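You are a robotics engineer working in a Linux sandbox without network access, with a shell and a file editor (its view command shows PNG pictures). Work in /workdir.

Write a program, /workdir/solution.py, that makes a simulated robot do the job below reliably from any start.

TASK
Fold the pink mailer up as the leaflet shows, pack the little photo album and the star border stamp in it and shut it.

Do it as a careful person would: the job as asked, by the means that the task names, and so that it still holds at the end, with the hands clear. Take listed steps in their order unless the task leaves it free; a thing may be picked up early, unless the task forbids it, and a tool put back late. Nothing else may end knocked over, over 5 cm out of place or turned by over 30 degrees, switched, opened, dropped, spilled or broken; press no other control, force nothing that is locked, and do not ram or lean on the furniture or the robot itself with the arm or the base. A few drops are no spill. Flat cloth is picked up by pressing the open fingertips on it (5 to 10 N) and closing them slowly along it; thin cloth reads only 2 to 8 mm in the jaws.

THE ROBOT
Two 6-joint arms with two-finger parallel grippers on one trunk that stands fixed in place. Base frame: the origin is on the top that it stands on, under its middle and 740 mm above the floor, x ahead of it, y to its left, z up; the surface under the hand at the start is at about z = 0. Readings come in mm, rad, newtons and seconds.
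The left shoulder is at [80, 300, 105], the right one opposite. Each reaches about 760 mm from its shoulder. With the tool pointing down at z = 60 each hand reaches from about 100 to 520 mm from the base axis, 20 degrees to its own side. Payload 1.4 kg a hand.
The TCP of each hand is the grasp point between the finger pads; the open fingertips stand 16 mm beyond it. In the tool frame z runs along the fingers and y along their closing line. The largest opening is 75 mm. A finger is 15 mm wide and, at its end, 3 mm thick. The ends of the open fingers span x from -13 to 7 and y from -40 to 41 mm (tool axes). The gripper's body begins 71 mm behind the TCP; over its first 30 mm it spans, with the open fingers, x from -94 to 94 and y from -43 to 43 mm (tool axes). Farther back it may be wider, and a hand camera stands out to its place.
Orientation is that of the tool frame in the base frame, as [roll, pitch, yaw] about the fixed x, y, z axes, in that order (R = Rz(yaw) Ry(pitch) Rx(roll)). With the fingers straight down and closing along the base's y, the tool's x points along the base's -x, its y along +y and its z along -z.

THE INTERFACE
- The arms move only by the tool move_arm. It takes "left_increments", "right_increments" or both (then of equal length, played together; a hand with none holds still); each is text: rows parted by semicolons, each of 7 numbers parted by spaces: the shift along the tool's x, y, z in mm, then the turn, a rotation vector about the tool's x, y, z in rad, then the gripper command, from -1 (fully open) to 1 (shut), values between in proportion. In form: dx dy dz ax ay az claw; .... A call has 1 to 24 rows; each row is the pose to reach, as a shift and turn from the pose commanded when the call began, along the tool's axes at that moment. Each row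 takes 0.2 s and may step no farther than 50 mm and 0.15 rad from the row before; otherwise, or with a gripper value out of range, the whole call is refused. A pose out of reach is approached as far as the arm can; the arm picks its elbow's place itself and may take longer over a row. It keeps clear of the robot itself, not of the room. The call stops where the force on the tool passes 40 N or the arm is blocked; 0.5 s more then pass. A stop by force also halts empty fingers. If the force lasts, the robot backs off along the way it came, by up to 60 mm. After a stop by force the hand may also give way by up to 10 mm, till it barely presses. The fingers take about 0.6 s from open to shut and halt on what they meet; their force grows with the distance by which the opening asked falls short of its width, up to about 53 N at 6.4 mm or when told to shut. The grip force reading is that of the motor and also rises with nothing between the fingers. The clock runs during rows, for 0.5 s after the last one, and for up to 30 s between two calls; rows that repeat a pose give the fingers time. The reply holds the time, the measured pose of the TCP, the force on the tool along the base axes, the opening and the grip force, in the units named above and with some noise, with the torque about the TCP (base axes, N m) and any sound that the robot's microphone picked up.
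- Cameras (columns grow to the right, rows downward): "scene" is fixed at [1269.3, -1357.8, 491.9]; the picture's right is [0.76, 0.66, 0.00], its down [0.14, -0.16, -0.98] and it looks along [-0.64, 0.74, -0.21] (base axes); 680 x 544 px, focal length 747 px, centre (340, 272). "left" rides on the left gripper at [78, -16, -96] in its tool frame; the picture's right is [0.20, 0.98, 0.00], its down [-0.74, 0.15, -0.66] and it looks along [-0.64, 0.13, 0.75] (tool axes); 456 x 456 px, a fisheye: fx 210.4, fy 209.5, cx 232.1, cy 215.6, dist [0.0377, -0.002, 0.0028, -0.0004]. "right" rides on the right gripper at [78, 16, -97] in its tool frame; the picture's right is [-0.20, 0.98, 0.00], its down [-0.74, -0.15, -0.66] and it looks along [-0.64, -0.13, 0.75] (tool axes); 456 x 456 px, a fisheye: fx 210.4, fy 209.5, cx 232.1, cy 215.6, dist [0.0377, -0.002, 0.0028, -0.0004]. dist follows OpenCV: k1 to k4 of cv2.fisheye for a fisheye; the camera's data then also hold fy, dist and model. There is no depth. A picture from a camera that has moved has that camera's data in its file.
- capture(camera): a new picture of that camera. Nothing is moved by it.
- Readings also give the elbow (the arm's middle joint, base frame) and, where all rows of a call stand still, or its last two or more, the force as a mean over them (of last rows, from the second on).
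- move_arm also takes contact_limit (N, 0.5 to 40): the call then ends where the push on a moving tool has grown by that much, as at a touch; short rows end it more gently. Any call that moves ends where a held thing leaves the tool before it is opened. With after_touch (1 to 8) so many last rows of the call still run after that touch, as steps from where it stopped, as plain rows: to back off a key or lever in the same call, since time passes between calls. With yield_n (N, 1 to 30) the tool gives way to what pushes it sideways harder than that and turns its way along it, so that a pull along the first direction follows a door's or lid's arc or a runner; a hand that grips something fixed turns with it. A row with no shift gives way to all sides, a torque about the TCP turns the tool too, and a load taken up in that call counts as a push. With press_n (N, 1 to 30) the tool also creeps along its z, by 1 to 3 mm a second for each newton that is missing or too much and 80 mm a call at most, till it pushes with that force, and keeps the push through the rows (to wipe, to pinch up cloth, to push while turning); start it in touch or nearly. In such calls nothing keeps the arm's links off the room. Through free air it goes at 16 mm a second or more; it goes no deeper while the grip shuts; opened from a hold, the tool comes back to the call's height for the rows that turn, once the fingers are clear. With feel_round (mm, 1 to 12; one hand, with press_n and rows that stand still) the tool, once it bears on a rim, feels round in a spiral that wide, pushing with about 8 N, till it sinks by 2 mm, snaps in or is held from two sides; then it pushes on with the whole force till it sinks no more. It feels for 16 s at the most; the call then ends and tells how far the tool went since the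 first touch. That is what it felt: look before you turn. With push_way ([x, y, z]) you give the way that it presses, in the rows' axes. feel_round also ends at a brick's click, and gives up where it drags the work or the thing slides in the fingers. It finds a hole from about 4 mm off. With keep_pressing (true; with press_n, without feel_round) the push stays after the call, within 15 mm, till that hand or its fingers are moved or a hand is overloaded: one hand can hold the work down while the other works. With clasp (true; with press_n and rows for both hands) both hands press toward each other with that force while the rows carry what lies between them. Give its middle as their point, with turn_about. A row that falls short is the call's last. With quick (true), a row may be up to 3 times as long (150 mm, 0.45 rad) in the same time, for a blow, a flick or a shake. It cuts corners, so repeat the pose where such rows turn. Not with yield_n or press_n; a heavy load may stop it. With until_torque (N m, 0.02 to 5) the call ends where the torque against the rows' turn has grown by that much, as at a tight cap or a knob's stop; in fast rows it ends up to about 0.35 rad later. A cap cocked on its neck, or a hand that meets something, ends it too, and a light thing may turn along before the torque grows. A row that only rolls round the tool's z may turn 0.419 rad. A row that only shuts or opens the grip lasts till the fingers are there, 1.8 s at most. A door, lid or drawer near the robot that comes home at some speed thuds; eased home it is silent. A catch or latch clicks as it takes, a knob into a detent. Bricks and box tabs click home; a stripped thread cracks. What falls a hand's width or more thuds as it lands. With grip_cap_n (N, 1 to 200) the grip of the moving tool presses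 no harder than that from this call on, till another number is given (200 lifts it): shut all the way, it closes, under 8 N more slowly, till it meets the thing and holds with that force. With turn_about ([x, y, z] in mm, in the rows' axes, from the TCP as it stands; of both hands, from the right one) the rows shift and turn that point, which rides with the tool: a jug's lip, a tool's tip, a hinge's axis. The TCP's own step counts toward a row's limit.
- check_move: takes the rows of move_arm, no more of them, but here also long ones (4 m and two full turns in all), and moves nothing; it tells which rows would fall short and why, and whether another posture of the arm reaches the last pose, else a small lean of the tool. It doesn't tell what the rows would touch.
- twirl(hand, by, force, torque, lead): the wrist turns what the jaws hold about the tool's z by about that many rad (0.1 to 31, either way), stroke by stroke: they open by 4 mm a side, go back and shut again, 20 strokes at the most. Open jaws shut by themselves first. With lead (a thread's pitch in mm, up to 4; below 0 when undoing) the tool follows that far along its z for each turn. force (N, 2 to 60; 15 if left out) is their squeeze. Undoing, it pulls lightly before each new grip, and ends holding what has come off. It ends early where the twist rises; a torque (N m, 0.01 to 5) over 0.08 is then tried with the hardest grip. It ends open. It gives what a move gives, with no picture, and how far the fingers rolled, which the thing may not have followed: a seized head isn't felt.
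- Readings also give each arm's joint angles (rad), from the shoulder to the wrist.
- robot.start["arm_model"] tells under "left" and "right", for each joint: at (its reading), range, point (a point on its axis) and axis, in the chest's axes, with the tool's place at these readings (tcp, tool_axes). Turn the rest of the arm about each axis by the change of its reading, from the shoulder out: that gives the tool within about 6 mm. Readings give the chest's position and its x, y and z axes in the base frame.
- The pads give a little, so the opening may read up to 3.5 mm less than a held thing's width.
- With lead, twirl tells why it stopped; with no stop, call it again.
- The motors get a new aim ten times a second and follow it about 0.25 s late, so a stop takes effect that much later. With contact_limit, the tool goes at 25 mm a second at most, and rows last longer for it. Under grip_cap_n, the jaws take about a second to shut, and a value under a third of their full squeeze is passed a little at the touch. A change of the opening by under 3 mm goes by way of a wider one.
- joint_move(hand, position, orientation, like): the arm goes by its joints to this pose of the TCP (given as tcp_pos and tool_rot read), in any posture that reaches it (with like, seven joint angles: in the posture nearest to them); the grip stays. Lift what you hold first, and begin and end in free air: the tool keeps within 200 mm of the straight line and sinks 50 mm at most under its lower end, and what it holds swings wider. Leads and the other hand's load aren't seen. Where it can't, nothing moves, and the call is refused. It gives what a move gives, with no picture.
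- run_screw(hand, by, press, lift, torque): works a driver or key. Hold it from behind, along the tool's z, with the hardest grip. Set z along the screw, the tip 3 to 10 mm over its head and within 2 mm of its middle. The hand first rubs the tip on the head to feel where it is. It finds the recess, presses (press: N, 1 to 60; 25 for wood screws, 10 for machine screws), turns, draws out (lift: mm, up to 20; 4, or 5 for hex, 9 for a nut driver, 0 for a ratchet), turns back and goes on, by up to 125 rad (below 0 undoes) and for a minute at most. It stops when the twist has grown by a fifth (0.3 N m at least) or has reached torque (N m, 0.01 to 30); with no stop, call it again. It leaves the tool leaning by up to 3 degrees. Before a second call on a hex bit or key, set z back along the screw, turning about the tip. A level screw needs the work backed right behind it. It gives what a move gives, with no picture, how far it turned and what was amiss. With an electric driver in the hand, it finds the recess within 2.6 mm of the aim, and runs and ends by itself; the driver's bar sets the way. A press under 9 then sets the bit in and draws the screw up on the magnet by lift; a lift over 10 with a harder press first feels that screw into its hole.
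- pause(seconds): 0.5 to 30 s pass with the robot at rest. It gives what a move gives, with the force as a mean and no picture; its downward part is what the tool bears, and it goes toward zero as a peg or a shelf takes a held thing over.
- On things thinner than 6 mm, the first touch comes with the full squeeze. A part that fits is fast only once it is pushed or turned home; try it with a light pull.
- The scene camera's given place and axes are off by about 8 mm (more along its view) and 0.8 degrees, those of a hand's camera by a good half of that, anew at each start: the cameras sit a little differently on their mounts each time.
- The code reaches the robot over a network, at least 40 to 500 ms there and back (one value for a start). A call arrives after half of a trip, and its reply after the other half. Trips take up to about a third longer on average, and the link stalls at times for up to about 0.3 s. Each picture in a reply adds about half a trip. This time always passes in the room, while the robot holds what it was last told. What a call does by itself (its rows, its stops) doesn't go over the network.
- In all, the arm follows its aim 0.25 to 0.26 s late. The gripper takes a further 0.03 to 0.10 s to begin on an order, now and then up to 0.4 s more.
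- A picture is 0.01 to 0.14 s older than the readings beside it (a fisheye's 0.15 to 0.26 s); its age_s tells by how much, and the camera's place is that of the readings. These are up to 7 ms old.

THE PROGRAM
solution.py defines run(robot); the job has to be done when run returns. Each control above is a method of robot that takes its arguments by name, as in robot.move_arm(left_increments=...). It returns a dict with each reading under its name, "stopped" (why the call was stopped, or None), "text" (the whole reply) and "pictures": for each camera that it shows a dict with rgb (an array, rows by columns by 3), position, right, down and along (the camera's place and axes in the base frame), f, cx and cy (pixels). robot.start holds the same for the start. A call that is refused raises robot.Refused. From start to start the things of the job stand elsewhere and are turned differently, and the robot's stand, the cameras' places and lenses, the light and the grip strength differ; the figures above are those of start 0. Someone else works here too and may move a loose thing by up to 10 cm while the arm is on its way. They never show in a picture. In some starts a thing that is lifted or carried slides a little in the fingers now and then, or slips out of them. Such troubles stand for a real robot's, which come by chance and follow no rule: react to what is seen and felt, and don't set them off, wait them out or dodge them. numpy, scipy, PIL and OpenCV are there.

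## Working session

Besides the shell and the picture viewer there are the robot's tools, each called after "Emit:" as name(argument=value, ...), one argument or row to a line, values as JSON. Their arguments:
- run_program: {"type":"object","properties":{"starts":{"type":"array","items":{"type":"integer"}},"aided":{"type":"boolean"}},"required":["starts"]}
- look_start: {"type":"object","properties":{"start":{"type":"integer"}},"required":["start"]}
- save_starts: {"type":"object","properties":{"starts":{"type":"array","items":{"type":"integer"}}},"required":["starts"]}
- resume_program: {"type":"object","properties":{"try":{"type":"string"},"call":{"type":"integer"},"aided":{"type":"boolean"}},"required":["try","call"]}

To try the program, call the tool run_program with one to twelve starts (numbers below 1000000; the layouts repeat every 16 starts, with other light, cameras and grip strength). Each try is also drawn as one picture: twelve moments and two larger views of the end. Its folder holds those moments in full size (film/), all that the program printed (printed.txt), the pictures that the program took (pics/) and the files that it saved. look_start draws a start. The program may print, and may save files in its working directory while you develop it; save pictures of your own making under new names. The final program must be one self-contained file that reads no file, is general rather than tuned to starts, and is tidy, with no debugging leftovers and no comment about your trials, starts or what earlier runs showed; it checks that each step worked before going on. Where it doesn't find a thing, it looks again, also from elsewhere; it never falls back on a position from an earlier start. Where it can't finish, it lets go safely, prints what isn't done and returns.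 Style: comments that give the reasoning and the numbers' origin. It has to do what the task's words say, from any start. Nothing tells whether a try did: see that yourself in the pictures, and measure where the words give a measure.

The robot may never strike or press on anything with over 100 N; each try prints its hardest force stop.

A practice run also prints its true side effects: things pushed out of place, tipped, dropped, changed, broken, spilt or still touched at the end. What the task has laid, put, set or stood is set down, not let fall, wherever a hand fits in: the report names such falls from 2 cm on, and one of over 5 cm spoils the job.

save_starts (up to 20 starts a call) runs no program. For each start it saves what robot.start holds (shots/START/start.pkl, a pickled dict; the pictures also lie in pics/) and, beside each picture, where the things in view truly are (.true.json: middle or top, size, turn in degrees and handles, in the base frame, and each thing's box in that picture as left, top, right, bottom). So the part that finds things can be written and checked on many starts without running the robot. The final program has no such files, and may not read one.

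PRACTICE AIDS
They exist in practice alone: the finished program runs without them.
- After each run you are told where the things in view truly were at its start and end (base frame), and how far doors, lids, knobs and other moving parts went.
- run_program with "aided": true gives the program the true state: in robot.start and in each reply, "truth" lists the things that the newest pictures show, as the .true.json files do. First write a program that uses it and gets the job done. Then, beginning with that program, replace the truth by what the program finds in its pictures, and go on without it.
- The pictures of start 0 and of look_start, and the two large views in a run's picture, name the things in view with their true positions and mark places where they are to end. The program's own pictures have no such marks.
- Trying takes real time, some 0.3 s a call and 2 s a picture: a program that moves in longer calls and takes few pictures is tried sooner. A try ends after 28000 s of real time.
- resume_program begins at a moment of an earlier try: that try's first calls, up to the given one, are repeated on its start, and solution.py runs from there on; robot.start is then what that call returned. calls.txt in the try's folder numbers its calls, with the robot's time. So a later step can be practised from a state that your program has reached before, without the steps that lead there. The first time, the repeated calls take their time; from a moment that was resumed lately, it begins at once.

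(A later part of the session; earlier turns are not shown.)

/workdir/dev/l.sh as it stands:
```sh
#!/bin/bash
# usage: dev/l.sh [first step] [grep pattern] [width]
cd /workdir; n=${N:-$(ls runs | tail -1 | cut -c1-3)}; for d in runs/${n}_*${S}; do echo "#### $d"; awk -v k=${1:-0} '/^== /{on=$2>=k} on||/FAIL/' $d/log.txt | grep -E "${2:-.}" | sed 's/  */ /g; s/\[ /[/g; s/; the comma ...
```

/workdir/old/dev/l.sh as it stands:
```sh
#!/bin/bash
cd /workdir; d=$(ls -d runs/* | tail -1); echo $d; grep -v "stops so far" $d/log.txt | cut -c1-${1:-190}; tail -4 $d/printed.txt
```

Emit:
run_program(
  starts=[17,24,31,21,25,16,22,26],
  aided=true,
)

```text
start 17: the program ran to its end; ended at 1029 s after 495 calls; force stops 0; side effects: none; picture: runs/057_start17/film.png
truly, at the start (base frame, mm): pink mailer middle [255.0, -159.0, 2.0], turned 79.0 degrees; little photo album middle [223.0, -599.0, 10.0], turned 69.0 degrees; pink mailer inside top [251.0, -158.0, 3.0], turned 79.0 degrees; star border stamp middle [173.0, 73.0, 11.0], turned 14.0 degrees; pink mailer left front ear middle [318.0, -284.0, 2.0], turned to -0.0 degrees (shut 90.0, open 0.0); pink mailer front wall middle [341.0, -176.0, 2.0], turned to 0.0 degrees (shut 90.0, open 0.0); pink mailer left outer wall middle [231.0, -276.0, 2.0], turned to -0.0 degrees (shut 90.0, open 0.0); pink mailer left wall top middle [224.0, -310.0, 2.0], turned to 0.0 degrees (shut 90.0, open 0.0); pink mailer left inner wall middle [218.0, -344.0, 2.0], turned to 0.0 degrees (shut 90.0, open 0.0); pink mailer right front ear middle [362.0, -68.0, 2.0], turned to -0.0 degrees (shut 90.0, open 0.0); pink mailer left back ear middle [148.0, -249.0, 2.0], turned to 0.0 degrees (shut 90.0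, open 0.0); pink mailer back wall middle [169.0, -141.0, 2.0], turned to -0.0 degrees (shut 90.0, open 0.0); pink mailer right outer wall middle [279.0, -41.0, 2.0], turned to -0.0 degrees (shut 90.0, open 0.0); pink mailer right inner wall middle [292.0, 27.0, 2.0], turned to 0.0 degrees (shut 90.0, open 0.0); pink mailer right wall top middle [286.0, -7.0, 2.0], turned to 0.0 degrees (shut 90.0, open 0.0); pink mailer right back ear middle [192.0, -34.0, 2.0], turned to 0.0 degrees (shut 90.0, open 0.0)
truly, at the end (base frame, mm): pink mailer middle [259.0, 2.0, 2.0], turned 75.0 degrees; little photo album middle [257.0, 2.0, 13.0], turned -105.0 degrees; star border stamp middle [257.0, 3.0, 34.0], turned -105.0 degrees; pink mailer right wall top middle [281.0, 84.0, 64.0], turned to 91.6 degrees (shut 90.0, open 0.0); pink mailer left wall top middle [236.0, -81.0, 65.0], turned to 89.5 degrees (shut 90.0, open 0.0); pink mailer right outer wall middle [282.0, 87.0, 33.0], turned to 89.6 degrees (shut 90.0, open 0.0); pink mailer right inner wall middle [280.0, 80.0, 33.0], turned to 87.7 degrees (shut 90.0, open 0.0); pink mailer right lid wing middle [277.0, 74.0, 39.0], turned to 95.7 degrees (shut 90.0, open 0.0); pink mailer left outer wall middle [236.0, -84.0, 33.0], turned to 89.6 degrees (shut 90.0, open 0.0); pink mailer left inner wall middle [237.0, -77.0, 34.0], turned to 89.9 degrees (shut 90.0, open 0.0); pink mailer left lid wing middle [238.0, -70.0, 39.0], turned to 95.9 degrees (shut 90.0, open 0.0); pink mailer front wall middle [315.0, -14.0, 33.0], turned to 86.4 degrees (shut 90.0, open 0.0); pink mailer tuck flap middle [311.0, -13.0, 32.0], turned to 88.4 degrees (shut 90.0, open 0.0); pink mailer lid middle [258.0, 2.0, 62.0], turned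 to 91.2 degrees (shut 90.0, open 0.0); pink mailer back wall middle [205.0, 16.0, 33.0], turned to 91.2 degrees (shut 90.0, open 0.0)
truly, parts that move: pink mailer left front ear turns from 90 (shut) to 0 (open) degrees: -0 at the start, -0.9 to 149.7 on the way, 89.5 at the end; pink mailer front wall turns from 90 (shut) to 0 (open) degrees: 0 at the start, -5.4 to 108.7 on the way, 86.4 at the end; pink mailer left outer wall turns from 90 (shut) to 0 (open) degrees: -0 at the start, -1.8 to 90.4 on the way, 89.6 at the end; pink mailer left wall top turns from 90 (shut) to 0 (open) degrees: 0 at the start, 0 to 99.1 on the way, 89.5 at the end; pink mailer left inner wall turns from 90 (shut) to 0 (open) degrees: 0 at the start, 0 to 110.6 on the way, 89.9 at the end; pink mailer right front ear turns from 90 (shut) to 0 (open) degrees: -0 at the start, -0 to 147.9 on the way, 89.5 at the end; pink mailer left back ear turns from 90 (shut) to 0 (open) degrees: 0 at the start, -36.5 to 150.2 on the way, 89.5 at the end; pink mailer back wall turns from 90 (shut) to 0 (open) degrees: -0 at the start, -0 to 150.2 on the way, 91.2 at the end
Trouble: the back wall hasn't come up.

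start 24: the program ran to its end; ended at 1035 s after 457 calls; force stops 0; side effects: none; picture: runs/057_start24/film.png
truly, at the start (base frame, mm): pink mailer middle [295.0, -117.0, 2.0], turned 69.0 degrees; little photo album middle [102.0, -598.0, 10.0], turned -101.0 degrees; pink mailer inside top [291.0, -115.0, 3.0], turned 69.0 degrees; star border stamp middle [251.0, 150.0, 11.0], turned -120.0 degrees; pink mailer left front ear middle [336.0, -251.0, 2.0], turned to -0.0 degrees (shut 90.0, open 0.0); pink mailer front wall middle [377.0, -149.0, 2.0], turned to 0.0 degrees (shut 90.0, open 0.0); pink mailer left outer wall middle [251.0, -228.0, 2.0], turned to -0.0 degrees (shut 90.0, open 0.0); pink mailer left wall top middle [238.0, -261.0, 2.0], turned to 0.0 degrees (shut 90.0, open 0.0); pink mailer left inner wall middle [226.0, -293.0, 2.0], turned to 0.0 degrees (shut 90.0, open 0.0); pink mailer right inner wall middle [364.0, 59.0, 2.0], turned to 0.0 degrees (shut 90.0, open 0.0); pink mailer left back ear middle [174.0, -187.0, 2.0], turned to 0.0 degrees (shut 90.0, open 0.0); pink mailer right front ear middle [416.0, -46.0, 2.0], turned to -0.0 degrees (shut 90.0, open 0.0); pink mailer right wall top middle [352.0, 27.0, 2.0], turned to 0.0 degrees (shut 90.0, open 0.0); pink mailer back wall middle [213.0, -85.0, 2.0], turned to -0.0 degrees (shut 90.0, open 0.0); pink mailer right outer wall middle [339.0, -5.0, 2.0], turned to -0.0 degrees (shut 90.0, open 0.0); pink mailer right back ear middle [255.0, 17.0, 2.0], turned to 0.0 degrees (shut 90.0, open 0.0)
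truly, at the end (base frame, mm): pink mailer middle [283.0, 5.0, 2.0], turned 73.0 degrees; little photo album middle [280.0, 4.0, 13.0], turned 75.0 degrees; star border stamp middle [284.0, 2.0, 34.0], turned -104.0 degrees; pink mailer right wall top middle [307.0, 87.0, 65.0], turned to 82.9 degrees (shut 90.0, open 0.0); pink mailer left wall top middle [259.0, -77.0, 65.0], turned to 86.6 degrees (shut 90.0, open 0.0); pink mailer right outer wall middle [308.0, 90.0, 33.0], turned to 89.6 degrees (shut 90.0, open 0.0); pink mailer right inner wall middle [306.0, 83.0, 34.0], turned to 96.4 degrees (shut 90.0, open 0.0); pink mailer right lid wing middle [304.0, 78.0, 39.0], turned to 92.5 degrees (shut 90.0, open 0.0); pink mailer left outer wall middle [258.0, -80.0, 33.0], turned to 89.6 degrees (shut 90.0, open 0.0); pink mailer left inner wall middle [260.0, -73.0, 34.0], turned to 92.7 degrees (shut 90.0, open 0.0); pink mailer left lid wing middle [261.0, -67.0, 39.0], turned to 93.7 degrees (shut 90.0, open 0.0); pink mailer lid middle [283.0, 5.0, 62.0], turned to 91.2 degrees (shut 90.0, open 0.0); pink mailer front wall middle [339.0, -12.0, 33.0], turned to 86.6 degrees (shut 90.0, open 0.0); pink mailer tuck flap middle [335.0, -11.0, 32.0], turned to 88.3 degrees (shut 90.0, open 0.0); pink mailer back wall middle [229.0, 21.0, 33.0], turned to 91.2 degrees (shut 90.0, open 0.0)
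truly, parts that move: pink mailer left front ear turns from 90 (shut) to 0 (open) degrees: -0 at the start, -0 to 147.2 on the way, 89.5 at the end; pink mailer front wall turns from 90 (shut) to 0 (open) degrees: 0 at the start, -4.4 to 107.4 on the way, 86.6 at the end; pink mailer left outer wall turns from 90 (shut) to 0 (open) degrees: -0 at the start, -1.1 to 90.4 on the way, 89.6 at the end; pink mailer left wall top turns from 90 (shut) to 0 (open) degrees: 0 at the start, 0 to 99.3 on the way, 86.6 at the end; pink mailer left inner wall turns from 90 (shut) to 0 (open) degrees: 0 at the start, 0 to 109.3 on the way, 92.7 at the end; pink mailer right inner wall turns from 90 (shut) to 0 (open) degrees: 0 at the start, 0 to 109.8 on the way, 96.4 at the end; pink mailer left back ear turns from 90 (shut) to 0 (open) degrees: 0 at the start, -41.6 to 148.8 on the way, 89.5 at the end; pink mailer right front ear turns from 90 (shut) to 0 (open) degrees: -0 at the start, -0 to 148.8 on the way, 89.5 at the end
Trouble: the hand can't get at it.

start 31: the program ran to its end; ended at 920 s after 484 calls; force stops 0; side effects: none; picture: runs/057_start31/film.png
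truly, at the start (base frame, mm): pink mailer middle [238.0, 141.0, 2.0], turned 73.0 degrees; little photo album middle [134.0, -119.0, 10.0], turned 152.0 degrees; star border stamp middle [252.0, 544.0, 11.0], turned 62.0 degrees; pink mailer right front ear middle [353.0, 221.0, 2.0], turned to -0.0 degrees (shut 90.0, open 0.0); pink mailer right inner wall middle [293.0, 322.0, 2.0], turned to 0.0 degrees (shut 90.0, open 0.0); pink mailer right wall top middle [283.0, 289.0, 2.0], turned to 0.0 degrees (shut 90.0, open 0.0); pink mailer right outer wall middle [273.0, 256.0, 2.0], turned to -0.0 degrees (shut 90.0, open 0.0); pink mailer front wall middle [322.0, 115.0, 2.0], turned to 0.0 degrees (shut 90.0, open 0.0); pink mailer back wall middle [154.0, 166.0, 2.0], turned to -0.0 degrees (shut 90.0, open 0.0); pink mailer right lid wing middle [100.0, 287.0, 2.0], turned to 0.0 degrees (shut 90.0, open 0.0); pink mailer left front ear middle [290.0, 10.0, 2.0], turned to -0.0 degrees (shut 90.0, open 0.0); pink mailer left outer wall middle [204.0, 26.0, 2.0], turned to -0.0 degrees (shut 90.0, open 0.0); pink mailer left inner wall middle [184.0, -41.0, 2.0], turned to 0.0 degrees (shut 90.0, open 0.0); pink mailer lid middle [71.0, 191.0, 2.0], turned to -0.0 degrees (shut 90.0, open 0.0); pink mailer left wall top middle [194.0, -8.0, 2.0], turned to 0.0 degrees (shut 90.0, open 0.0); pink mailer left back ear middle [124.0, 60.0, 2.0], turned to 0.0 degrees (shut 90.0, open 0.0)
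truly, at the end (base frame, mm): pink mailer middle [276.0, -7.0, 2.0], turned 73.0 degrees; little photo album middle [273.0, -3.0, 13.0], turned 73.0 degrees; star border stamp middle [272.0, -8.0, 34.0], turned -107.0 degrees; pink mailer right wall top middle [301.0, 75.0, 65.0], turned to 89.6 degrees (shut 90.0, open 0.0); pink mailer left wall top middle [251.0, -88.0, 65.0], turned to 90.2 degrees (shut 90.0, open 0.0); pink mailer right outer wall middle [302.0, 78.0, 33.0], turned to 89.6 degrees (shut 90.0, open 0.0); pink mailer right inner wall middle [300.0, 71.0, 34.0], turned to 89.7 degrees (shut 90.0, open 0.0); pink mailer right lid wing middle [297.0, 66.0, 39.0], turned to 93.7 degrees (shut 90.0, open 0.0); pink mailer left outer wall middle [250.0, -91.0, 33.0], turned to 89.6 degrees (shut 90.0, open 0.0); pink mailer left inner wall middle [252.0, -84.0, 34.0], turned to 89.2 degrees (shut 90.0, open 0.0); pink mailer left lid wing middle [253.0, -78.0, 39.0], turned to 95.6 degrees (shut 90.0, open 0.0); pink mailer front wall middle [331.0, -24.0, 33.0], turned to 87.2 degrees (shut 90.0, open 0.0); pink mailer tuck flap middle [327.0, -22.0, 32.0], turned to 88.4 degrees (shut 90.0, open 0.0); pink mailer lid middle [276.0, -7.0, 62.0], turned to 91.2 degrees (shut 90.0, open 0.0); pink mailer back wall middle [222.0, 10.0, 33.0], turned to 91.2 degrees (shut 90.0, open 0.0)
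truly, parts that move: pink mailer right front ear turns from 90 (shut) to 0 (open) degrees: -0 at the start, -0 to 152.2 on the way, 89.5 at the end; pink mailer right inner wall turns from 90 (shut) to 0 (open) degrees: 0 at the start, 0 to 109.5 on the way, 89.7 at the end; pink mailer right wall top turns from 90 (shut) to 0 (open) degrees: 0 at the start, -0.3 to 98.8 on the way, 89.6 at the end; pink mailer right outer wall turns from 90 (shut) to 0 (open) degrees: -0 at the start, -0.1 to 90.4 on the way, 89.6 at the end; pink mailer front wall turns from 90 (shut) to 0 (open) degrees: 0 at the start, -4.3 to 107.3 on the way, 87.2 at the end; pink mailer back wall turns from 90 (shut) to 0 (open) degrees: -0 at the start, -0.1 to 148.6 on the way, 91.2 at the end; pink mailer right lid wing turns from 90 (shut) to 0 (open) degrees: 0 at the start, 0 to 157.7 on the way, 93.7 at the end; pink mailer left front ear turns from 90 (shut) to 0 (open) degrees: -0 at the start, -0 to 149.9 on the way, 89.5 at the end

start 21: the program ran to its end; ended at 922 s after 475 calls; force stops 1, the hardest at 40 N; side effects: none; picture: runs/057_start21/film.png
truly, at the start (base frame, mm): pink mailer middle [170.0, 29.0, 2.0], turned 101.0 degrees; little photo album middle [253.0, -409.0, 10.0], turned 131.0 degrees; pink mailer inside top [167.0, 28.0, 3.0], turned 101.0 degrees; star border stamp middle [274.0, 353.0, 11.0], turned -29.0 degrees; pink mailer right front ear middle [235.0, 153.0, 2.0], turned to -0.0 degrees (shut 90.0, open 0.0); pink mailer right inner wall middle [135.0, 215.0, 2.0], turned to 0.0 degrees (shut 90.0, open 0.0); pink mailer right wall top middle [141.0, 181.0, 2.0], turned to 0.0 degrees (shut 90.0, open 0.0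); pink mailer front wall middle [257.0, 45.0, 2.0], turned to 0.0 degrees (shut 90.0, open 0.0); pink mailer right outer wall middle [148.0, 147.0, 2.0], turned to -0.0 degrees (shut 90.0, open 0.0); pink mailer left inner wall middle [206.0, -157.0, 2.0], turned to 0.0 degrees (shut 90.0, open 0.0); pink mailer left wall top middle [200.0, -123.0, 2.0], turned to 0.0 degrees (shut 90.0, open 0.0); pink mailer right back ear middle [65.0, 121.0, 2.0], turned to 0.0 degrees (shut 90.0, open 0.0); pink mailer left front ear middle [276.0, -63.0, 2.0], turned to -0.0 degrees (shut 90.0, open 0.0); pink mailer left outer wall middle [193.0, -89.0, 2.0], turned to -0.0 degrees (shut 90.0, open 0.0); pink mailer left back ear middle [106.0, -95.0, 2.0], turned to 0.0 degrees (shut 90.0, open 0.0); pink mailer back wall middle [84.0, 12.0, 2.0], turned to -0.0 degrees (shut 90.0, open 0.0)
truly, at the end (base frame, mm): star border stamp middle [258.0, 26.0, 34.0], turned -142.0 degrees; pink mailer right lid wing middle [292.0, 105.0, 121.0], turned to 93.6 degrees (shut 90.0, open 0.0); pink mailer right wall top middle [325.0, 79.0, 65.0], turned to 87.5 degrees (shut 90.0, open 0.0); pink mailer lid middle [219.0, 75.0, 119.0], turned to -1.1 degrees (shut 90.0, open 0.0); pink mailer tuck flap middle [215.0, 80.0, 202.0], turned to -1.4 degrees (shut 90.0, open 0.0); pink mailer right outer wall middle [327.0, 81.0, 33.0], turned to 89.5 degrees (shut 90.0, open 0.0); pink mailer right inner wall middle [322.0, 77.0, 34.0], turned to 91.9 degrees (shut 90.0, open 0.0); pink mailer back wall middle [222.0, 71.0, 33.0], turned to 87.1 degrees (shut 90.0, open 0.0); pink mailer front wall middle [294.0, -19.0, 33.0], turned to 88.5 degrees (shut 90.0, open 0.0); pink mailer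 left wall top middle [192.0, -28.0, 65.0], turned to 87.9 degrees (shut 90.0, open 0.0); pink mailer left lid wing middle [175.0, 10.0, 121.0], turned to 95.3 degrees (shut 90.0, open 0.0); pink mailer left outer wall middle [189.0, -30.0, 33.0], turned to 89.5 degrees (shut 90.0, open 0.0); pink mailer left inner wall middle [195.0, -25.0, 34.0], turned to 91.5 degrees (shut 90.0, open 0.0)
truly, parts that move: pink mailer right front ear turns from 90 (shut) to 0 (open) degrees: -0 at the start, -1.4 to 156.2 on the way, 89.5 at the end; pink mailer right inner wall turns from 90 (shut) to 0 (open) degrees: 0 at the start, -0.1 to 110.5 on the way, 91.9 at the end; pink mailer right wall top turns from 90 (shut) to 0 (open) degrees: 0 at the start, -0.3 to 99.1 on the way, 87.5 at the end; pink mailer front wall turns from 90 (shut) to 0 (open) degrees: 0 at the start, -6.3 to 108.1 on the way, 88.5 at the end; pink mailer right outer wall turns from 90 (shut) to 0 (open) degrees: -0 at the start, -0.1 to 90.4 on the way, 89.5 at the end; pink mailer left inner wall turns from 90 (shut) to 0 (open) degrees: 0 at the start, 0 to 110.1 on the way, 91.5 at the end; pink mailer left wall top turns from 90 (shut) to 0 (open) degrees: 0 at the start, 0 to 98.8 on the way, 87.9 at the end; pink mailer right back ear turns from 90 (shut) to 0 (open) degrees: 0 at the start, -35 to 149 on the way, 89.5 at the end
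Trouble: a move was cut short (stopped in row 5 (right hand): the force on the tool passed its limit at 40 N (the readings are from after the stop)).
Trouble: the album isn't between the fingers.
Trouble: the flap isn't between the fingers.
Trouble: the flap isn't between the fingers.
Trouble: the flap isn't between the fingers.
Trouble: the flap isn't between the fingers.
Trouble: the flap isn't between the fingers.

start 25: the program ran to its end; ended at 893 s after 473 calls; force stops 0; side effects: none; picture: runs/057_start25/film.png
truly, at the start (base frame, mm): pink mailer middle [245.0, 202.0, 2.0], turned 128.0 degrees; little photo album middle [215.0, -214.0, 10.0], turned -5.0 degrees; pink mailer inside top [242.0, 199.0, 3.0], turned 128.0 degrees; star border stamp middle [284.0, 495.0, 11.0], turned -146.0 degrees; pink mailer right inner wall middle [129.0, 352.0, 2.0], turned to 0.0 degrees (shut 90.0, open 0.0); pink mailer right wall top middle [150.0, 325.0, 2.0], turned to 0.0 degrees (shut 90.0, open 0.0); pink mailer right front ear middle [246.0, 342.0, 2.0], turned to -0.0 degrees (shut 90.0, open 0.0); pink mailer right outer wall middle [172.0, 297.0, 2.0], turned to -0.0 degrees (shut 90.0, open 0.0); pink mailer right back ear middle [109.0, 236.0, 2.0], turned to 0.0 degrees (shut 90.0, open 0.0); pink mailer front wall middle [314.0, 255.0, 2.0], turned to 0.0 degrees (shut 90.0, open 0.0); pink mailer left inner wall middle [360.0, 52.0, 2.0], turned to 0.0 degrees (shut 90.0, open 0.0); pink mailer left wall top middle [339.0, 79.0, 2.0], turned to 0.0 degrees (shut 90.0, open 0.0); pink mailer right lid wing middle [45.0, 175.0, 2.0], turned to 0.0 degrees (shut 90.0, open 0.0); pink mailer left lid wing middle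 [167.0, 16.0, 2.0], turned to 0.0 degrees (shut 90.0, open 0.0); pink mailer left back ear middle [243.0, 62.0, 2.0], turned to 0.0 degrees (shut 90.0, open 0.0); pink mailer back wall middle [175.0, 148.0, 2.0], turned to -0.0 degrees (shut 90.0, open 0.0)
truly, at the end (base frame, mm): pink mailer middle [264.0, 3.0, 2.0], turned 71.0 degrees; little photo album middle [259.0, 4.0, 13.0], turned 71.0 degrees; star border stamp middle [258.0, 1.0, 34.0], turned 69.0 degrees; pink mailer right wall top middle [291.0, 84.0, 65.0], turned to 88.7 degrees (shut 90.0, open 0.0); pink mailer right outer wall middle [293.0, 87.0, 33.0], turned to 89.6 degrees (shut 90.0, open 0.0); pink mailer right inner wall middle [290.0, 80.0, 34.0], turned to 90.6 degrees (shut 90.0, open 0.0); pink mailer right lid wing middle [287.0, 74.0, 39.0], turned to 94.3 degrees (shut 90.0, open 0.0); pink mailer left wall top middle [236.0, -78.0, 65.0], turned to 87.8 degrees (shut 90.0, open 0.0); pink mailer left front ear middle [267.0, -88.0, 33.0], turned to 89.5 degrees (shut 90.0, open 0.0); pink mailer left outer wall middle [235.0, -81.0, 33.0], turned to 89.6 degrees (shut 90.0, open 0.0); pink mailer left inner wall middle [238.0, -74.0, 34.0], turned to 91.6 degrees (shut 90.0, open 0.0); pink mailer left lid wing middle [239.0, -69.0, 39.0], turned to 92.6 degrees (shut 90.0, open 0.0); pink mailer lid middle [264.0, 3.0, 62.0], turned to 91.2 degrees (shut 90.0, open 0.0); pink mailer back wall middle [211.0, 21.0, 33.0], turned to 91.2 degrees (shut 90.0, open 0.0); pink mailer front wall middle [319.0, -16.0, 33.0], turned to 87.8 degrees (shut 90.0, open 0.0); pink mailer tuck flap middle [315.0, -14.0, 32.0], turned to 88.4 degrees (shut 90.0, open 0.0)
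truly, parts that move: pink mailer right inner wall turns from 90 (shut) to 0 (open) degrees: 0 at the start, 0 to 113 on the way, 90.6 at the end; pink mailer right wall top turns from 90 (shut) to 0 (open) degrees: 0 at the start, -0.4 to 99.1 on the way, 88.7 at the end; pink mailer right front ear turns from 90 (shut) to 0 (open) degrees: -0 at the start, -0 to 146.2 on the way, 89.5 at the end; pink mailer right outer wall turns from 90 (shut) to 0 (open) degrees: -0 at the start, -0.1 to 90.4 on the way, 89.6 at the end; pink mailer right back ear turns from 90 (shut) to 0 (open) degrees: 0 at the start, -39.5 to 153.4 on the way, 89.5 at the end; pink mailer front wall turns from 90 (shut) to 0 (open) degrees: 0 at the start, -5 to 107.9 on the way, 87.8 at the end; pink mailer left inner wall turns from 90 (shut) to 0 (open) degrees: 0 at the start, -0.1 to 108.2 on the way, 91.6 at the end; pink mailer left wall top turns from 90 (shut) to 0 (open) degrees: 0 at the start, -0.1 to 99 on the way, 87.8 at the end
Trouble: the side doesn't come off the table.
Trouble: the flap isn't between the fingers.

start 16: the program ran to its end; ended at 945 s after 436 calls; force stops 0; side effects: none; picture: runs/057_start16/film.png
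truly, at the start (base frame, mm): pink mailer middle [248.0, -33.0, 2.0], turned 71.0 degrees; little photo album middle [157.0, -425.0, 10.0], turned -87.0 degrees; pink mailer inside top [244.0, -32.0, 3.0], turned 71.0 degrees; star border stamp middle [177.0, 250.0, 11.0], turned 84.0 degrees; pink mailer right inner wall middle [310.0, 146.0, 2.0], turned to 0.0 degrees (shut 90.0, open 0.0); pink mailer right wall top middle [298.0, 113.0, 2.0], turned to 0.0 degrees (shut 90.0, open 0.0); pink mailer right outer wall middle [287.0, 80.0, 2.0], turned to -0.0 degrees (shut 90.0, open 0.0); pink mailer right front ear middle [366.0, 42.0, 2.0], turned to -0.0 degrees (shut 90.0, open 0.0); pink mailer right back ear middle [202.0, 99.0, 2.0], turned to 0.0 degrees (shut 90.0, open 0.0); pink mailer right lid wing middle [115.0, 119.0, 2.0], turned to 0.0 degrees (shut 90.0, open 0.0); pink mailer left inner wall middle [186.0, -212.0, 2.0], turned to 0.0 degrees (shut 90.0, open 0.0); pink mailer front wall middle [331.0, -62.0, 2.0], turned to 0.0 degrees (shut 90.0, open 0.0); cream keepsake tray middle [-152.0, -790.0, 13.0], turned 90.0 degrees; pink mailer left wall top middle [197.0, -179.0, 2.0], turned to 0.0 degrees (shut 90.0, open 0.0); pink mailer back wall middle [164.0, -4.0, 2.0], turned to -0.0 degrees (shut 90.0, open 0.0); pink mailer left outer wall middle [208.0, -147.0, 2.0], turned to -0.0 degrees (shut 90.0, open 0.0)
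truly, at the end (base frame, mm): pink mailer middle [218.0, 47.0, 2.0], turned 25.0 degrees; star border stamp middle [213.0, 45.0, 34.0], turned 25.0 degrees; pink mailer right lid wing middle [269.0, 115.0, 121.0], turned to 94.2 degrees (shut 90.0, open 0.0); pink mailer tuck flap middle [189.0, 109.0, 202.0], turned to -1.5 degrees (shut 90.0, open 0.0); pink mailer lid middle [191.0, 103.0, 119.0], turned to -1.4 degrees (shut 90.0, open 0.0); pink mailer right wall top middle [295.0, 83.0, 65.0], turned to 89.1 degrees (shut 90.0, open 0.0); pink mailer right outer wall middle [298.0, 85.0, 33.0], turned to 89.5 degrees (shut 90.0, open 0.0); pink mailer right inner wall middle [292.0, 82.0, 34.0], turned to 90.2 degrees (shut 90.0, open 0.0); pink mailer back wall middle [194.0, 99.0, 33.0], turned to 87.6 degrees (shut 90.0, open 0.0); pink mailer left lid wing middle [133.0, 50.0, 121.0], turned to 94.6 degrees (shut 90.0, open 0.0); pink mailer front wall middle [243.0, -6.0, 33.0], turned to 87.5 degrees (shut 90.0, open 0.0); pink mailer left wall top middle [141.0, 10.0, 65.0], turned to 87.4 degrees (shut 90.0, open 0.0); pink mailer left outer wall middle [139.0, 8.0, 33.0], turned to 89.5 degrees (shut 90.0, open 0.0)
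truly, parts that move: pink mailer right inner wall turns from 90 (shut) to 0 (open) degrees: 0 at the start, -0.1 to 109.3 on the way, 90.2 at the end; pink mailer right wall top turns from 90 (shut) to 0 (open) degrees: 0 at the start, -0.2 to 99.2 on the way, 89.1 at the end; pink mailer right outer wall turns from 90 (shut) to 0 (open) degrees: -0 at the start, -0.1 to 90.4 on the way, 89.5 at the end; pink mailer right front ear turns from 90 (shut) to 0 (open) degrees: -0 at the start, -0 to 149.2 on the way, 89.5 at the end; pink mailer right back ear turns from 90 (shut) to 0 (open) degrees: 0 at the start, -36.4 to 148.8 on the way, 89.5 at the end; pink mailer right lid wing turns from 90 (shut) to 0 (open) degrees: 0 at the start, 0 to 159.4 on the way, 94.2 at the end; pink mailer left inner wall turns from 90 (shut) to 0 (open) degrees: 0 at the start, 0 to 109.4 on the way, 91.9 at the end; pink mailer front wall turns from 90 (shut) to 0 (open) degrees: 0 at the start, -4.4 to 107.3 on the way, 87.5 at the end
Trouble: the flap isn't between the fingers.
Trouble: the flap isn't between the fingers.
Trouble: the flap isn't between the fingers.
Trouble: the flap isn't between the fingers.
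Trouble: the flap isn't between the fingers.

start 22: the program ran to its end; ended at 886 s after 468 calls; force stops 0; side effects: none; picture: runs/057_start22/film.png
truly, at the start (base frame, mm): pink mailer middle [246.0, -171.0, 2.0], turned 80.0 degrees; little photo album middle [334.0, -546.0, 10.0], turned -24.0 degrees; pink mailer inside top [242.0, -171.0, 3.0], turned 80.0 degrees; star border stamp middle [223.0, 124.0, 11.0], turned -39.0 degrees; pink mailer left inner wall middle [214.0, -358.0, 2.0], turned to 0.0 degrees (shut 90.0, open 0.0); pink mailer left wall top middle [220.0, -324.0, 2.0], turned to 0.0 degrees (shut 90.0, open 0.0); pink mailer left outer wall middle [226.0, -289.0, 2.0], turned to -0.0 degrees (shut 90.0, open 0.0); pink mailer left back ear middle [142.0, -265.0, 2.0], turned to 0.0 degrees (shut 90.0, open 0.0); pink mailer left front ear middle [313.0, -294.0, 2.0], turned to -0.0 degrees (shut 90.0, open 0.0); pink mailer right inner wall middle [279.0, 15.0, 2.0], turned to 0.0 degrees (shut 90.0, open 0.0); pink mailer left lid wing middle [57.0, -240.0, 2.0], turned to 0.0 degrees (shut 90.0, open 0.0); pink mailer right wall top middle [273.0, -19.0, 2.0], turned to 0.0 degrees (shut 90.0, open 0.0); pink mailer right outer wall middle [267.0, -53.0, 2.0], turned to -0.0 degrees (shut 90.0, open 0.0); pink mailer right front ear middle [350.0, -78.0, 2.0], turned to -0.0 degrees (shut 90.0, open 0.0); pink mailer back wall middle [159.0, -156.0, 2.0], turned to -0.0 degrees (shut 90.0, open 0.0); pink mailer front wall middle [332.0, -186.0, 2.0], turned to 0.0 degrees (shut 90.0, open 0.0)
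truly, at the end (base frame, mm): pink mailer middle [266.0, 10.0, 2.0], turned 74.0 degrees; little photo album middle [260.0, 13.0, 13.0], turned 74.0 degrees; star border stamp middle [258.0, 12.0, 34.0], turned -105.0 degrees; pink mailer right wall top middle [289.0, 92.0, 65.0], turned to 87.7 degrees (shut 90.0, open 0.0); pink mailer right outer wall middle [290.0, 95.0, 33.0], turned to 89.6 degrees (shut 90.0, open 0.0); pink mailer right inner wall middle [288.0, 88.0, 34.0], turned to 91.6 degrees (shut 90.0, open 0.0); pink mailer right lid wing middle [285.0, 82.0, 39.0], turned to 94.1 degrees (shut 90.0, open 0.0); pink mailer left wall top middle [243.0, -72.0, 65.0], turned to 89.5 degrees (shut 90.0, open 0.0); pink mailer left outer wall middle [242.0, -76.0, 33.0], turned to 89.6 degrees (shut 90.0, open 0.0); pink mailer left inner wall middle [244.0, -69.0, 34.0], turned to 89.8 degrees (shut 90.0, open 0.0); pink mailer left lid wing middle [245.0, -62.0, 39.0], turned to 95.8 degrees (shut 90.0, open 0.0); pink mailer lid middle [266.0, 10.0, 62.0], turned to 91.2 degrees (shut 90.0, open 0.0); pink mailer back wall middle [212.0, 25.0, 33.0], turned to 91.2 degrees (shut 90.0, open 0.0); pink mailer front wall middle [321.0, -6.0, 33.0], turned to 87.9 degrees (shut 90.0, open 0.0); pink mailer tuck flap middle [318.0, -5.0, 32.0], turned to 88.4 degrees (shut 90.0, open 0.0)
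truly, parts that move: pink mailer left inner wall turns from 90 (shut) to 0 (open) degrees: 0 at the start, -0.1 to 112.9 on the way, 89.8 at the end; pink mailer left wall top turns from 90 (shut) to 0 (open) degrees: 0 at the start, 0 to 99.1 on the way, 89.5 at the end; pink mailer left outer wall turns from 90 (shut) to 0 (open) degrees: -0 at the start, -1.4 to 90.4 on the way, 89.6 at the end; pink mailer left back ear turns from 90 (shut) to 0 (open) degrees: 0 at the start, -28.6 to 148 on the way, 89.5 at the end; pink mailer left front ear turns from 90 (shut) to 0 (open) degrees: -0 at the start, -0 to 153.4 on the way, 89.5 at the end; pink mailer right inner wall turns from 90 (shut) to 0 (open) degrees: 0 at the start, -0.1 to 107.5 on the way, 91.6 at the end; pink mailer left lid wing turns from 90 (shut) to 0 (open) degrees: 0 at the start, 0 to 161.5 on the way, 95.8 at the end; pink mailer right wall top turns from 90 (shut) to 0 (open) degrees: 0 at the start, -0.3 to 98.8 on the way, 87.7 at the end

start 26: the program ran to its end; ended at 954 s after 459 calls; force stops 0; side effects: none; picture: runs/057_start26/film.png
truly, at the start (base frame, mm): pink mailer middle [304.0, -202.0, 2.0], turned 99.0 degrees; little photo album middle [218.0, -629.0, 10.0], turned -162.0 degrees; pink mailer inside top [300.0, -203.0, 3.0], turned 99.0 degrees; star border stamp middle [324.0, 240.0, 11.0], turned 154.0 degrees; pink mailer left front ear middle [406.0, -298.0, 2.0], turned to -0.0 degrees (shut 90.0, open 0.0); pink mailer left outer wall middle [322.0, -321.0, 2.0], turned to -0.0 degrees (shut 90.0, open 0.0); pink mailer left wall top middle [327.0, -355.0, 2.0], turned to 0.0 degrees (shut 90.0, open 0.0); pink mailer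 front wall middle [390.0, -189.0, 2.0], turned to 0.0 degrees (shut 90.0, open 0.0); pink mailer left inner wall middle [332.0, -389.0, 2.0], turned to 0.0 degrees (shut 90.0, open 0.0); pink mailer left back ear middle [234.0, -324.0, 2.0], turned to 0.0 degrees (shut 90.0, open 0.0); pink mailer back wall middle [217.0, -215.0, 2.0], turned to -0.0 degrees (shut 90.0, open 0.0); pink mailer right front ear middle [373.0, -80.0, 2.0], turned to -0.0 degrees (shut 90.0, open 0.0); pink mailer right outer wall middle [286.0, -83.0, 2.0], turned to -0.0 degrees (shut 90.0, open 0.0); pink mailer left lid wing middle [146.0, -327.0, 2.0], turned to 0.0 degrees (shut 90.0, open 0.0); pink mailer right back ear middle [202.0, -106.0, 2.0], turned to 0.0 degrees (shut 90.0, open 0.0); pink mailer right wall top middle [281.0, -49.0, 2.0], turned to 0.0 degrees (shut 90.0, open 0.0)
truly, at the end (base frame, mm): star border stamp middle [223.0, 35.0, 34.0], turned 35.0 degrees; pink mailer right lid wing middle [262.0, 117.0, 122.0], turned to 92.9 degrees (shut 90.0, open 0.0); pink mailer right back ear middle [277.0, 112.0, 34.0], turned to 89.4 degrees (shut 90.0, open 0.0); pink mailer right wall top middle [296.0, 84.0, 65.0], turned to 85.7 degrees (shut 90.0, open 0.0); pink mailer lid middle [186.0, 93.0, 119.0], turned to -1.5 degrees (shut 90.0, open 0.0); pink mailer tuck flap middle [180.0, 103.0, 201.0], turned to -1.4 degrees (shut 90.0, open 0.0); pink mailer right outer wall middle [299.0, 85.0, 33.0], turned to 89.5 degrees (shut 90.0, open 0.0); pink mailer right inner wall middle [293.0, 81.0, 34.0], turned to 93.7 degrees (shut 90.0, open 0.0); pink mailer back wall middle [192.0, 85.0, 33.0], turned to 84.0 degrees (shut 90.0, open 0.0); pink mailer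 front wall middle [258.0, -12.0, 33.0], turned to 87.8 degrees (shut 90.0, open 0.0); pink mailer left lid wing middle [138.0, 32.0, 122.0], turned to 96.1 degrees (shut 90.0, open 0.0); pink mailer left wall top middle [156.0, -13.0, 65.0], turned to 84.1 degrees (shut 90.0, open 0.0); pink mailer left outer wall middle [153.0, -15.0, 33.0], turned to 89.5 degrees (shut 90.0, open 0.0)
truly, parts that move: pink mailer left front ear turns from 90 (shut) to 0 (open) degrees: -0 at the start, -0 to 149.4 on the way, 89.5 at the end; pink mailer left outer wall turns from 90 (shut) to 0 (open) degrees: -0 at the start, -1.7 to 90.4 on the way, 89.5 at the end; pink mailer left wall top turns from 90 (shut) to 0 (open) degrees: 0 at the start, -0.1 to 86.1 on the way, 84.1 at the end; pink mailer front wall turns from 90 (shut) to 0 (open) degrees: 0 at the start, -6.2 to 107.8 on the way, 87.8 at the end; pink mailer left inner wall turns from 90 (shut) to 0 (open) degrees: 0 at the start, 0 to 114.5 on the way, 95.2 at the end; pink mailer left back ear turns from 90 (shut) to 0 (open) degrees: 0 at the start, -43 to 150.1 on the way, 89.5 at the end; pink mailer back wall turns from 90 (shut) to 0 (open) degrees: -0 at the start, -0.1 to 151.8 on the way, 84 at the end; pink mailer right front ear turns from 90 (shut) to 0 (open) degrees: -0 at the start, -0 to 148.6 on the way, 89.5 at the end
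Trouble: the flap isn't between the fingers.
Trouble: the flap isn't between the fingers.
Trouble: the flap isn't between the fingers.
Trouble: the flap isn't between the fingers.
Trouble: the flap isn't between the fingers.
```

```bash
cd /workdir; for s in t21 t16 t26 t25; do S=$s dev/l.sh 15 . 150 | head -12; done; S=t22 dev/l.sh 14 . 150 | head -14
```

```text
#### runs/057_start21
== 15 shut_lid call 446 t=856
[449] fit r [318.7 21.2 -3.1] s 0.89 n 259 B=87 f=-2 F=89 L=-0 | d [2.5 0.8 -1.1] B=87 f=-1 F=89 L=-1
[454] fit r [302.9 17.7 -12.1] s 0.87 n 280 B=87 f=-4 F=89 L=0 | d [2.7 0.3 -0.1] B=87 f=-2 F=89 L=-1
[459] fit r [287.5 16.3 -21.6] s 0.89 n 280 B=87 f=-5 F=89 L=0 | d [3.3 -0.1 -0.6] B=87 f=-2 F=88 L=-1
[464] fit r [270.9 17.7 -31.4] s 0.90 n 280 B=87 f=-6 F=89 L=0 | d [3.7 -0.7 -0.4] B=87 f=-2 F=88 L=-1
[469] fit r [255.6 22.4 -40.9] s 0.90 n 280 B=87 f=-6 F=89 L=-0 | d [3.4 -0 -0.9] B=87 f=-1 F=88 L=-1
FAIL Failed("the flap isn't between the fingers") [('attempt', 1552), ('shut_lid', 1468), ('bend_flap', 1451)]
[475] end [258 26 -51] B=87 F=88 w-=95 w+=94
Trouble: the flap isn't between the fingers.
Trouble: the flap isn't between the fingers.
Trouble: the flap isn't between the fingers.
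#### runs/057_start16
== 15 shut_lid call 407 t=873
[410] fit r [317 22.9 -3.5] s 0.84 n 260 B=87 f=-2 F=88 L=-1 | d [1.9 -0.3 -0.8] B=88 f=-1 F=88 L=-1
[415] fit r [302.3 19.1 -11.8] s 0.84 n 240 B=87 f=-4 F=88 L=-0 | d [1.2 -1.2 -0.1] B=88 f=-2 F=88 L=-1
[420] fit r [287.1 20.9 -21.6] s 0.89 n 278 B=87 f=-5 F=88 L=-1 | d [2 -1.4 -0.9] B=88 f=-2 F=88 L=-1
[425] fit r [262.8 24.7 -33.8] s 0.85 n 280 B=87 f=-10 F=88 L=1 | d [-0.3 0.5 -0.1] B=88 f=-2 F=88 L=-2
[430] fit r [242.3 31.3 -46.8] s 0.82 n 280 B=87 f=-10 F=88 L=1 | d [0.2 1 -0.1] B=88 f=-2 F=88 L=-1
FAIL Failed("the flap isn't between the fingers") [('attempt', 1552), ('shut_lid', 1468), ('bend_flap', 1451)]
[436] end [218 47 -65] B=88 F=88 w-=95 w+=94
Trouble: the flap isn't between the fingers.
Trouble: the flap isn't between the fingers.
Trouble: the flap isn't between the fingers.
#### runs/057_start26
== 15 shut_lid call 430 t=884
[433] fit r [315.8 21.7 -3.7] s 0.85 n 268 B=84 f=-5 F=88 L=-1 | d [1.2 -1.6 0.1] B=84 f=-1 F=88 L=-1
[438] fit r [299.3 18 -13.2] s 0.83 n 284 B=84 f=-4 F=88 L=0 | d [1.7 -0.3 0.6] B=84 f=-2 F=88 L=-1
[443] fit r [284.2 17.3 -22.4] s 0.83 n 287 B=84 f=-4 F=88 L=-0 | d [1.6 -1 0.4] B=84 f=-2 F=88 L=-1
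[448] fit r [267.9 18.4 -32.3] s 0.82 n 287 B=84 f=-3 F=88 L=-0 | d [1.3 -0.9 0.5] B=84 f=-2 F=88 L=-1
[453] fit r [253.1 22.4 -41.5] s 0.79 n 286 B=84 f=-3 F=88 L=-0 | d [2.5 -0.9 0.3] B=84 f=-2 F=88 L=-1
FAIL Failed("the flap isn't between the fingers") [('attempt', 1552), ('shut_lid', 1468), ('bend_flap', 1451)]
[459] end [226 35 -56] B=84 F=88 in-=95 in+=94 top-=84 top+=86 w-=96 w+=93
Trouble: the flap isn't between the fingers.
Trouble: the flap isn't between the fingers.
Trouble: the flap isn't between the fingers.
#### runs/057_start25
== 15 shut_lid call 433 t=802
[436] fit r [318.3 21.7 -3.3] s 0.83 n 260 B=87 f=-4 F=89 L=1 | d [2.1 -0.1 0.5] B=89 f=-1 F=88 L=-1
[441] fit r [303.8 19.7 -11.1] s 0.82 n 237 B=87 f=-5 F=89 L=1 | d [0.5 -0.1 -0.3] B=89 f=-2 F=88 L=-1
[445] fit l [267.6 4 -18.3] s 0.66 n 261 B=87 F=89 | d [0.4 1.2 -0.5] B=89 F=88
[449] bend_flap r [-87 -10 171] F [1 3 7] g2 [266 6 -19] B=84 f=102 F=88 L=-15 be-=90 be+=90 fe-=90 fe+=90 in-=91 in+=91 out-=90 out+=90 top-=88 top+=
[451] bend_flap r [-89 -10 169] F [1 -1 7] g2 [266 6 -19] f=107 L=-16
[454] bend_flap r [5 55 211] F [-2 0 -2] g40 [266 6 -19] B=88 f=63 L=1
[456] fit r [267.7 5.7 -18.2] s 0.85 n 286 B=87 f=62 F=89 L=2 | d [1.5 -0.2 0.6] B=88 f=63 F=88 L=1
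[458] shut_lid r [-54 -5 185] F [-1 -2 2] g70 [266 6 -19] f=60
[460] shut_lid r [27 -9 98] F [-1 1 2] g46 [266 6 -19] f=109 L=57
[462] shut_lid r [37 -7 81] F [1 -3 2] g37 [266 6 -19] f=99 L=77
#### runs/057_start22
== 14 fold_wing left call 415 t=770
[417] fit r [315.4 -22.3 3.1] s 0.84 n 271 B=87 f=-1 F=89 L=-1 | d [0.4 0.5 -0.1] B=87 f=-1 F=88 L=-0
[421] fit l [312.9 24.4 -3 ] s 0.71 n 289 B=87 F=89 | d [-0.1 -0.8 -1.2] B=87 F=88
[429] fit l [320 22.7 -4.2] s 0.72 n 267 B=87 F=89 w+=88 | d [0 -0.4 -1.4] B=87 F=88 w+=94
== 15 shut_lid call 429 t=803
[432] fit r [321.3 21.6 -3.6] s 0.86 n 262 B=87 f=-1 F=89 L=-1 | d [1.3 -1.6 -0.8] B=87 f=-0 F=88 L=-1
[436] fit l [266.4 4.6 -17.7] s 0.79 n 262 B=87 F=89 | d [-0.6 -1.6 -0.9] B=87 F=88
[440] bend_flap r [-89 -12 168] F [1 1 5] g2 [266 8 -17] B=84 f=106 F=88 L=-19 be-=90 be+=90 fe-=90 fe+=90 in-=90 in+=92 out-=90 out+=90 top-=90 top+=
[442] bend_flap r [-90 -12 165] F [2 -5 5] g2 [267 8 -17] f=111 L=-20
[445] bend_flap r [2 54 211] F [-2 -0 -2] g40 [268 8 -17] B=85 f=65 L=1
[447] fit r [267.9 6.7 -16.5] s 0.90 n 286 B=87 f=65 F=89 L=-1 | d [-0.1 -1.5 0.3] B=85 f=65 F=88 L=1
[449] shut_lid r [-65 -5 187] F [-2 -2 0] g70 [268 8 -17] f=62 L=-1
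[451] shut_lid r [26 -11 98] F [0 4 3] g46 [268 8 -17] f=109 L=56
```

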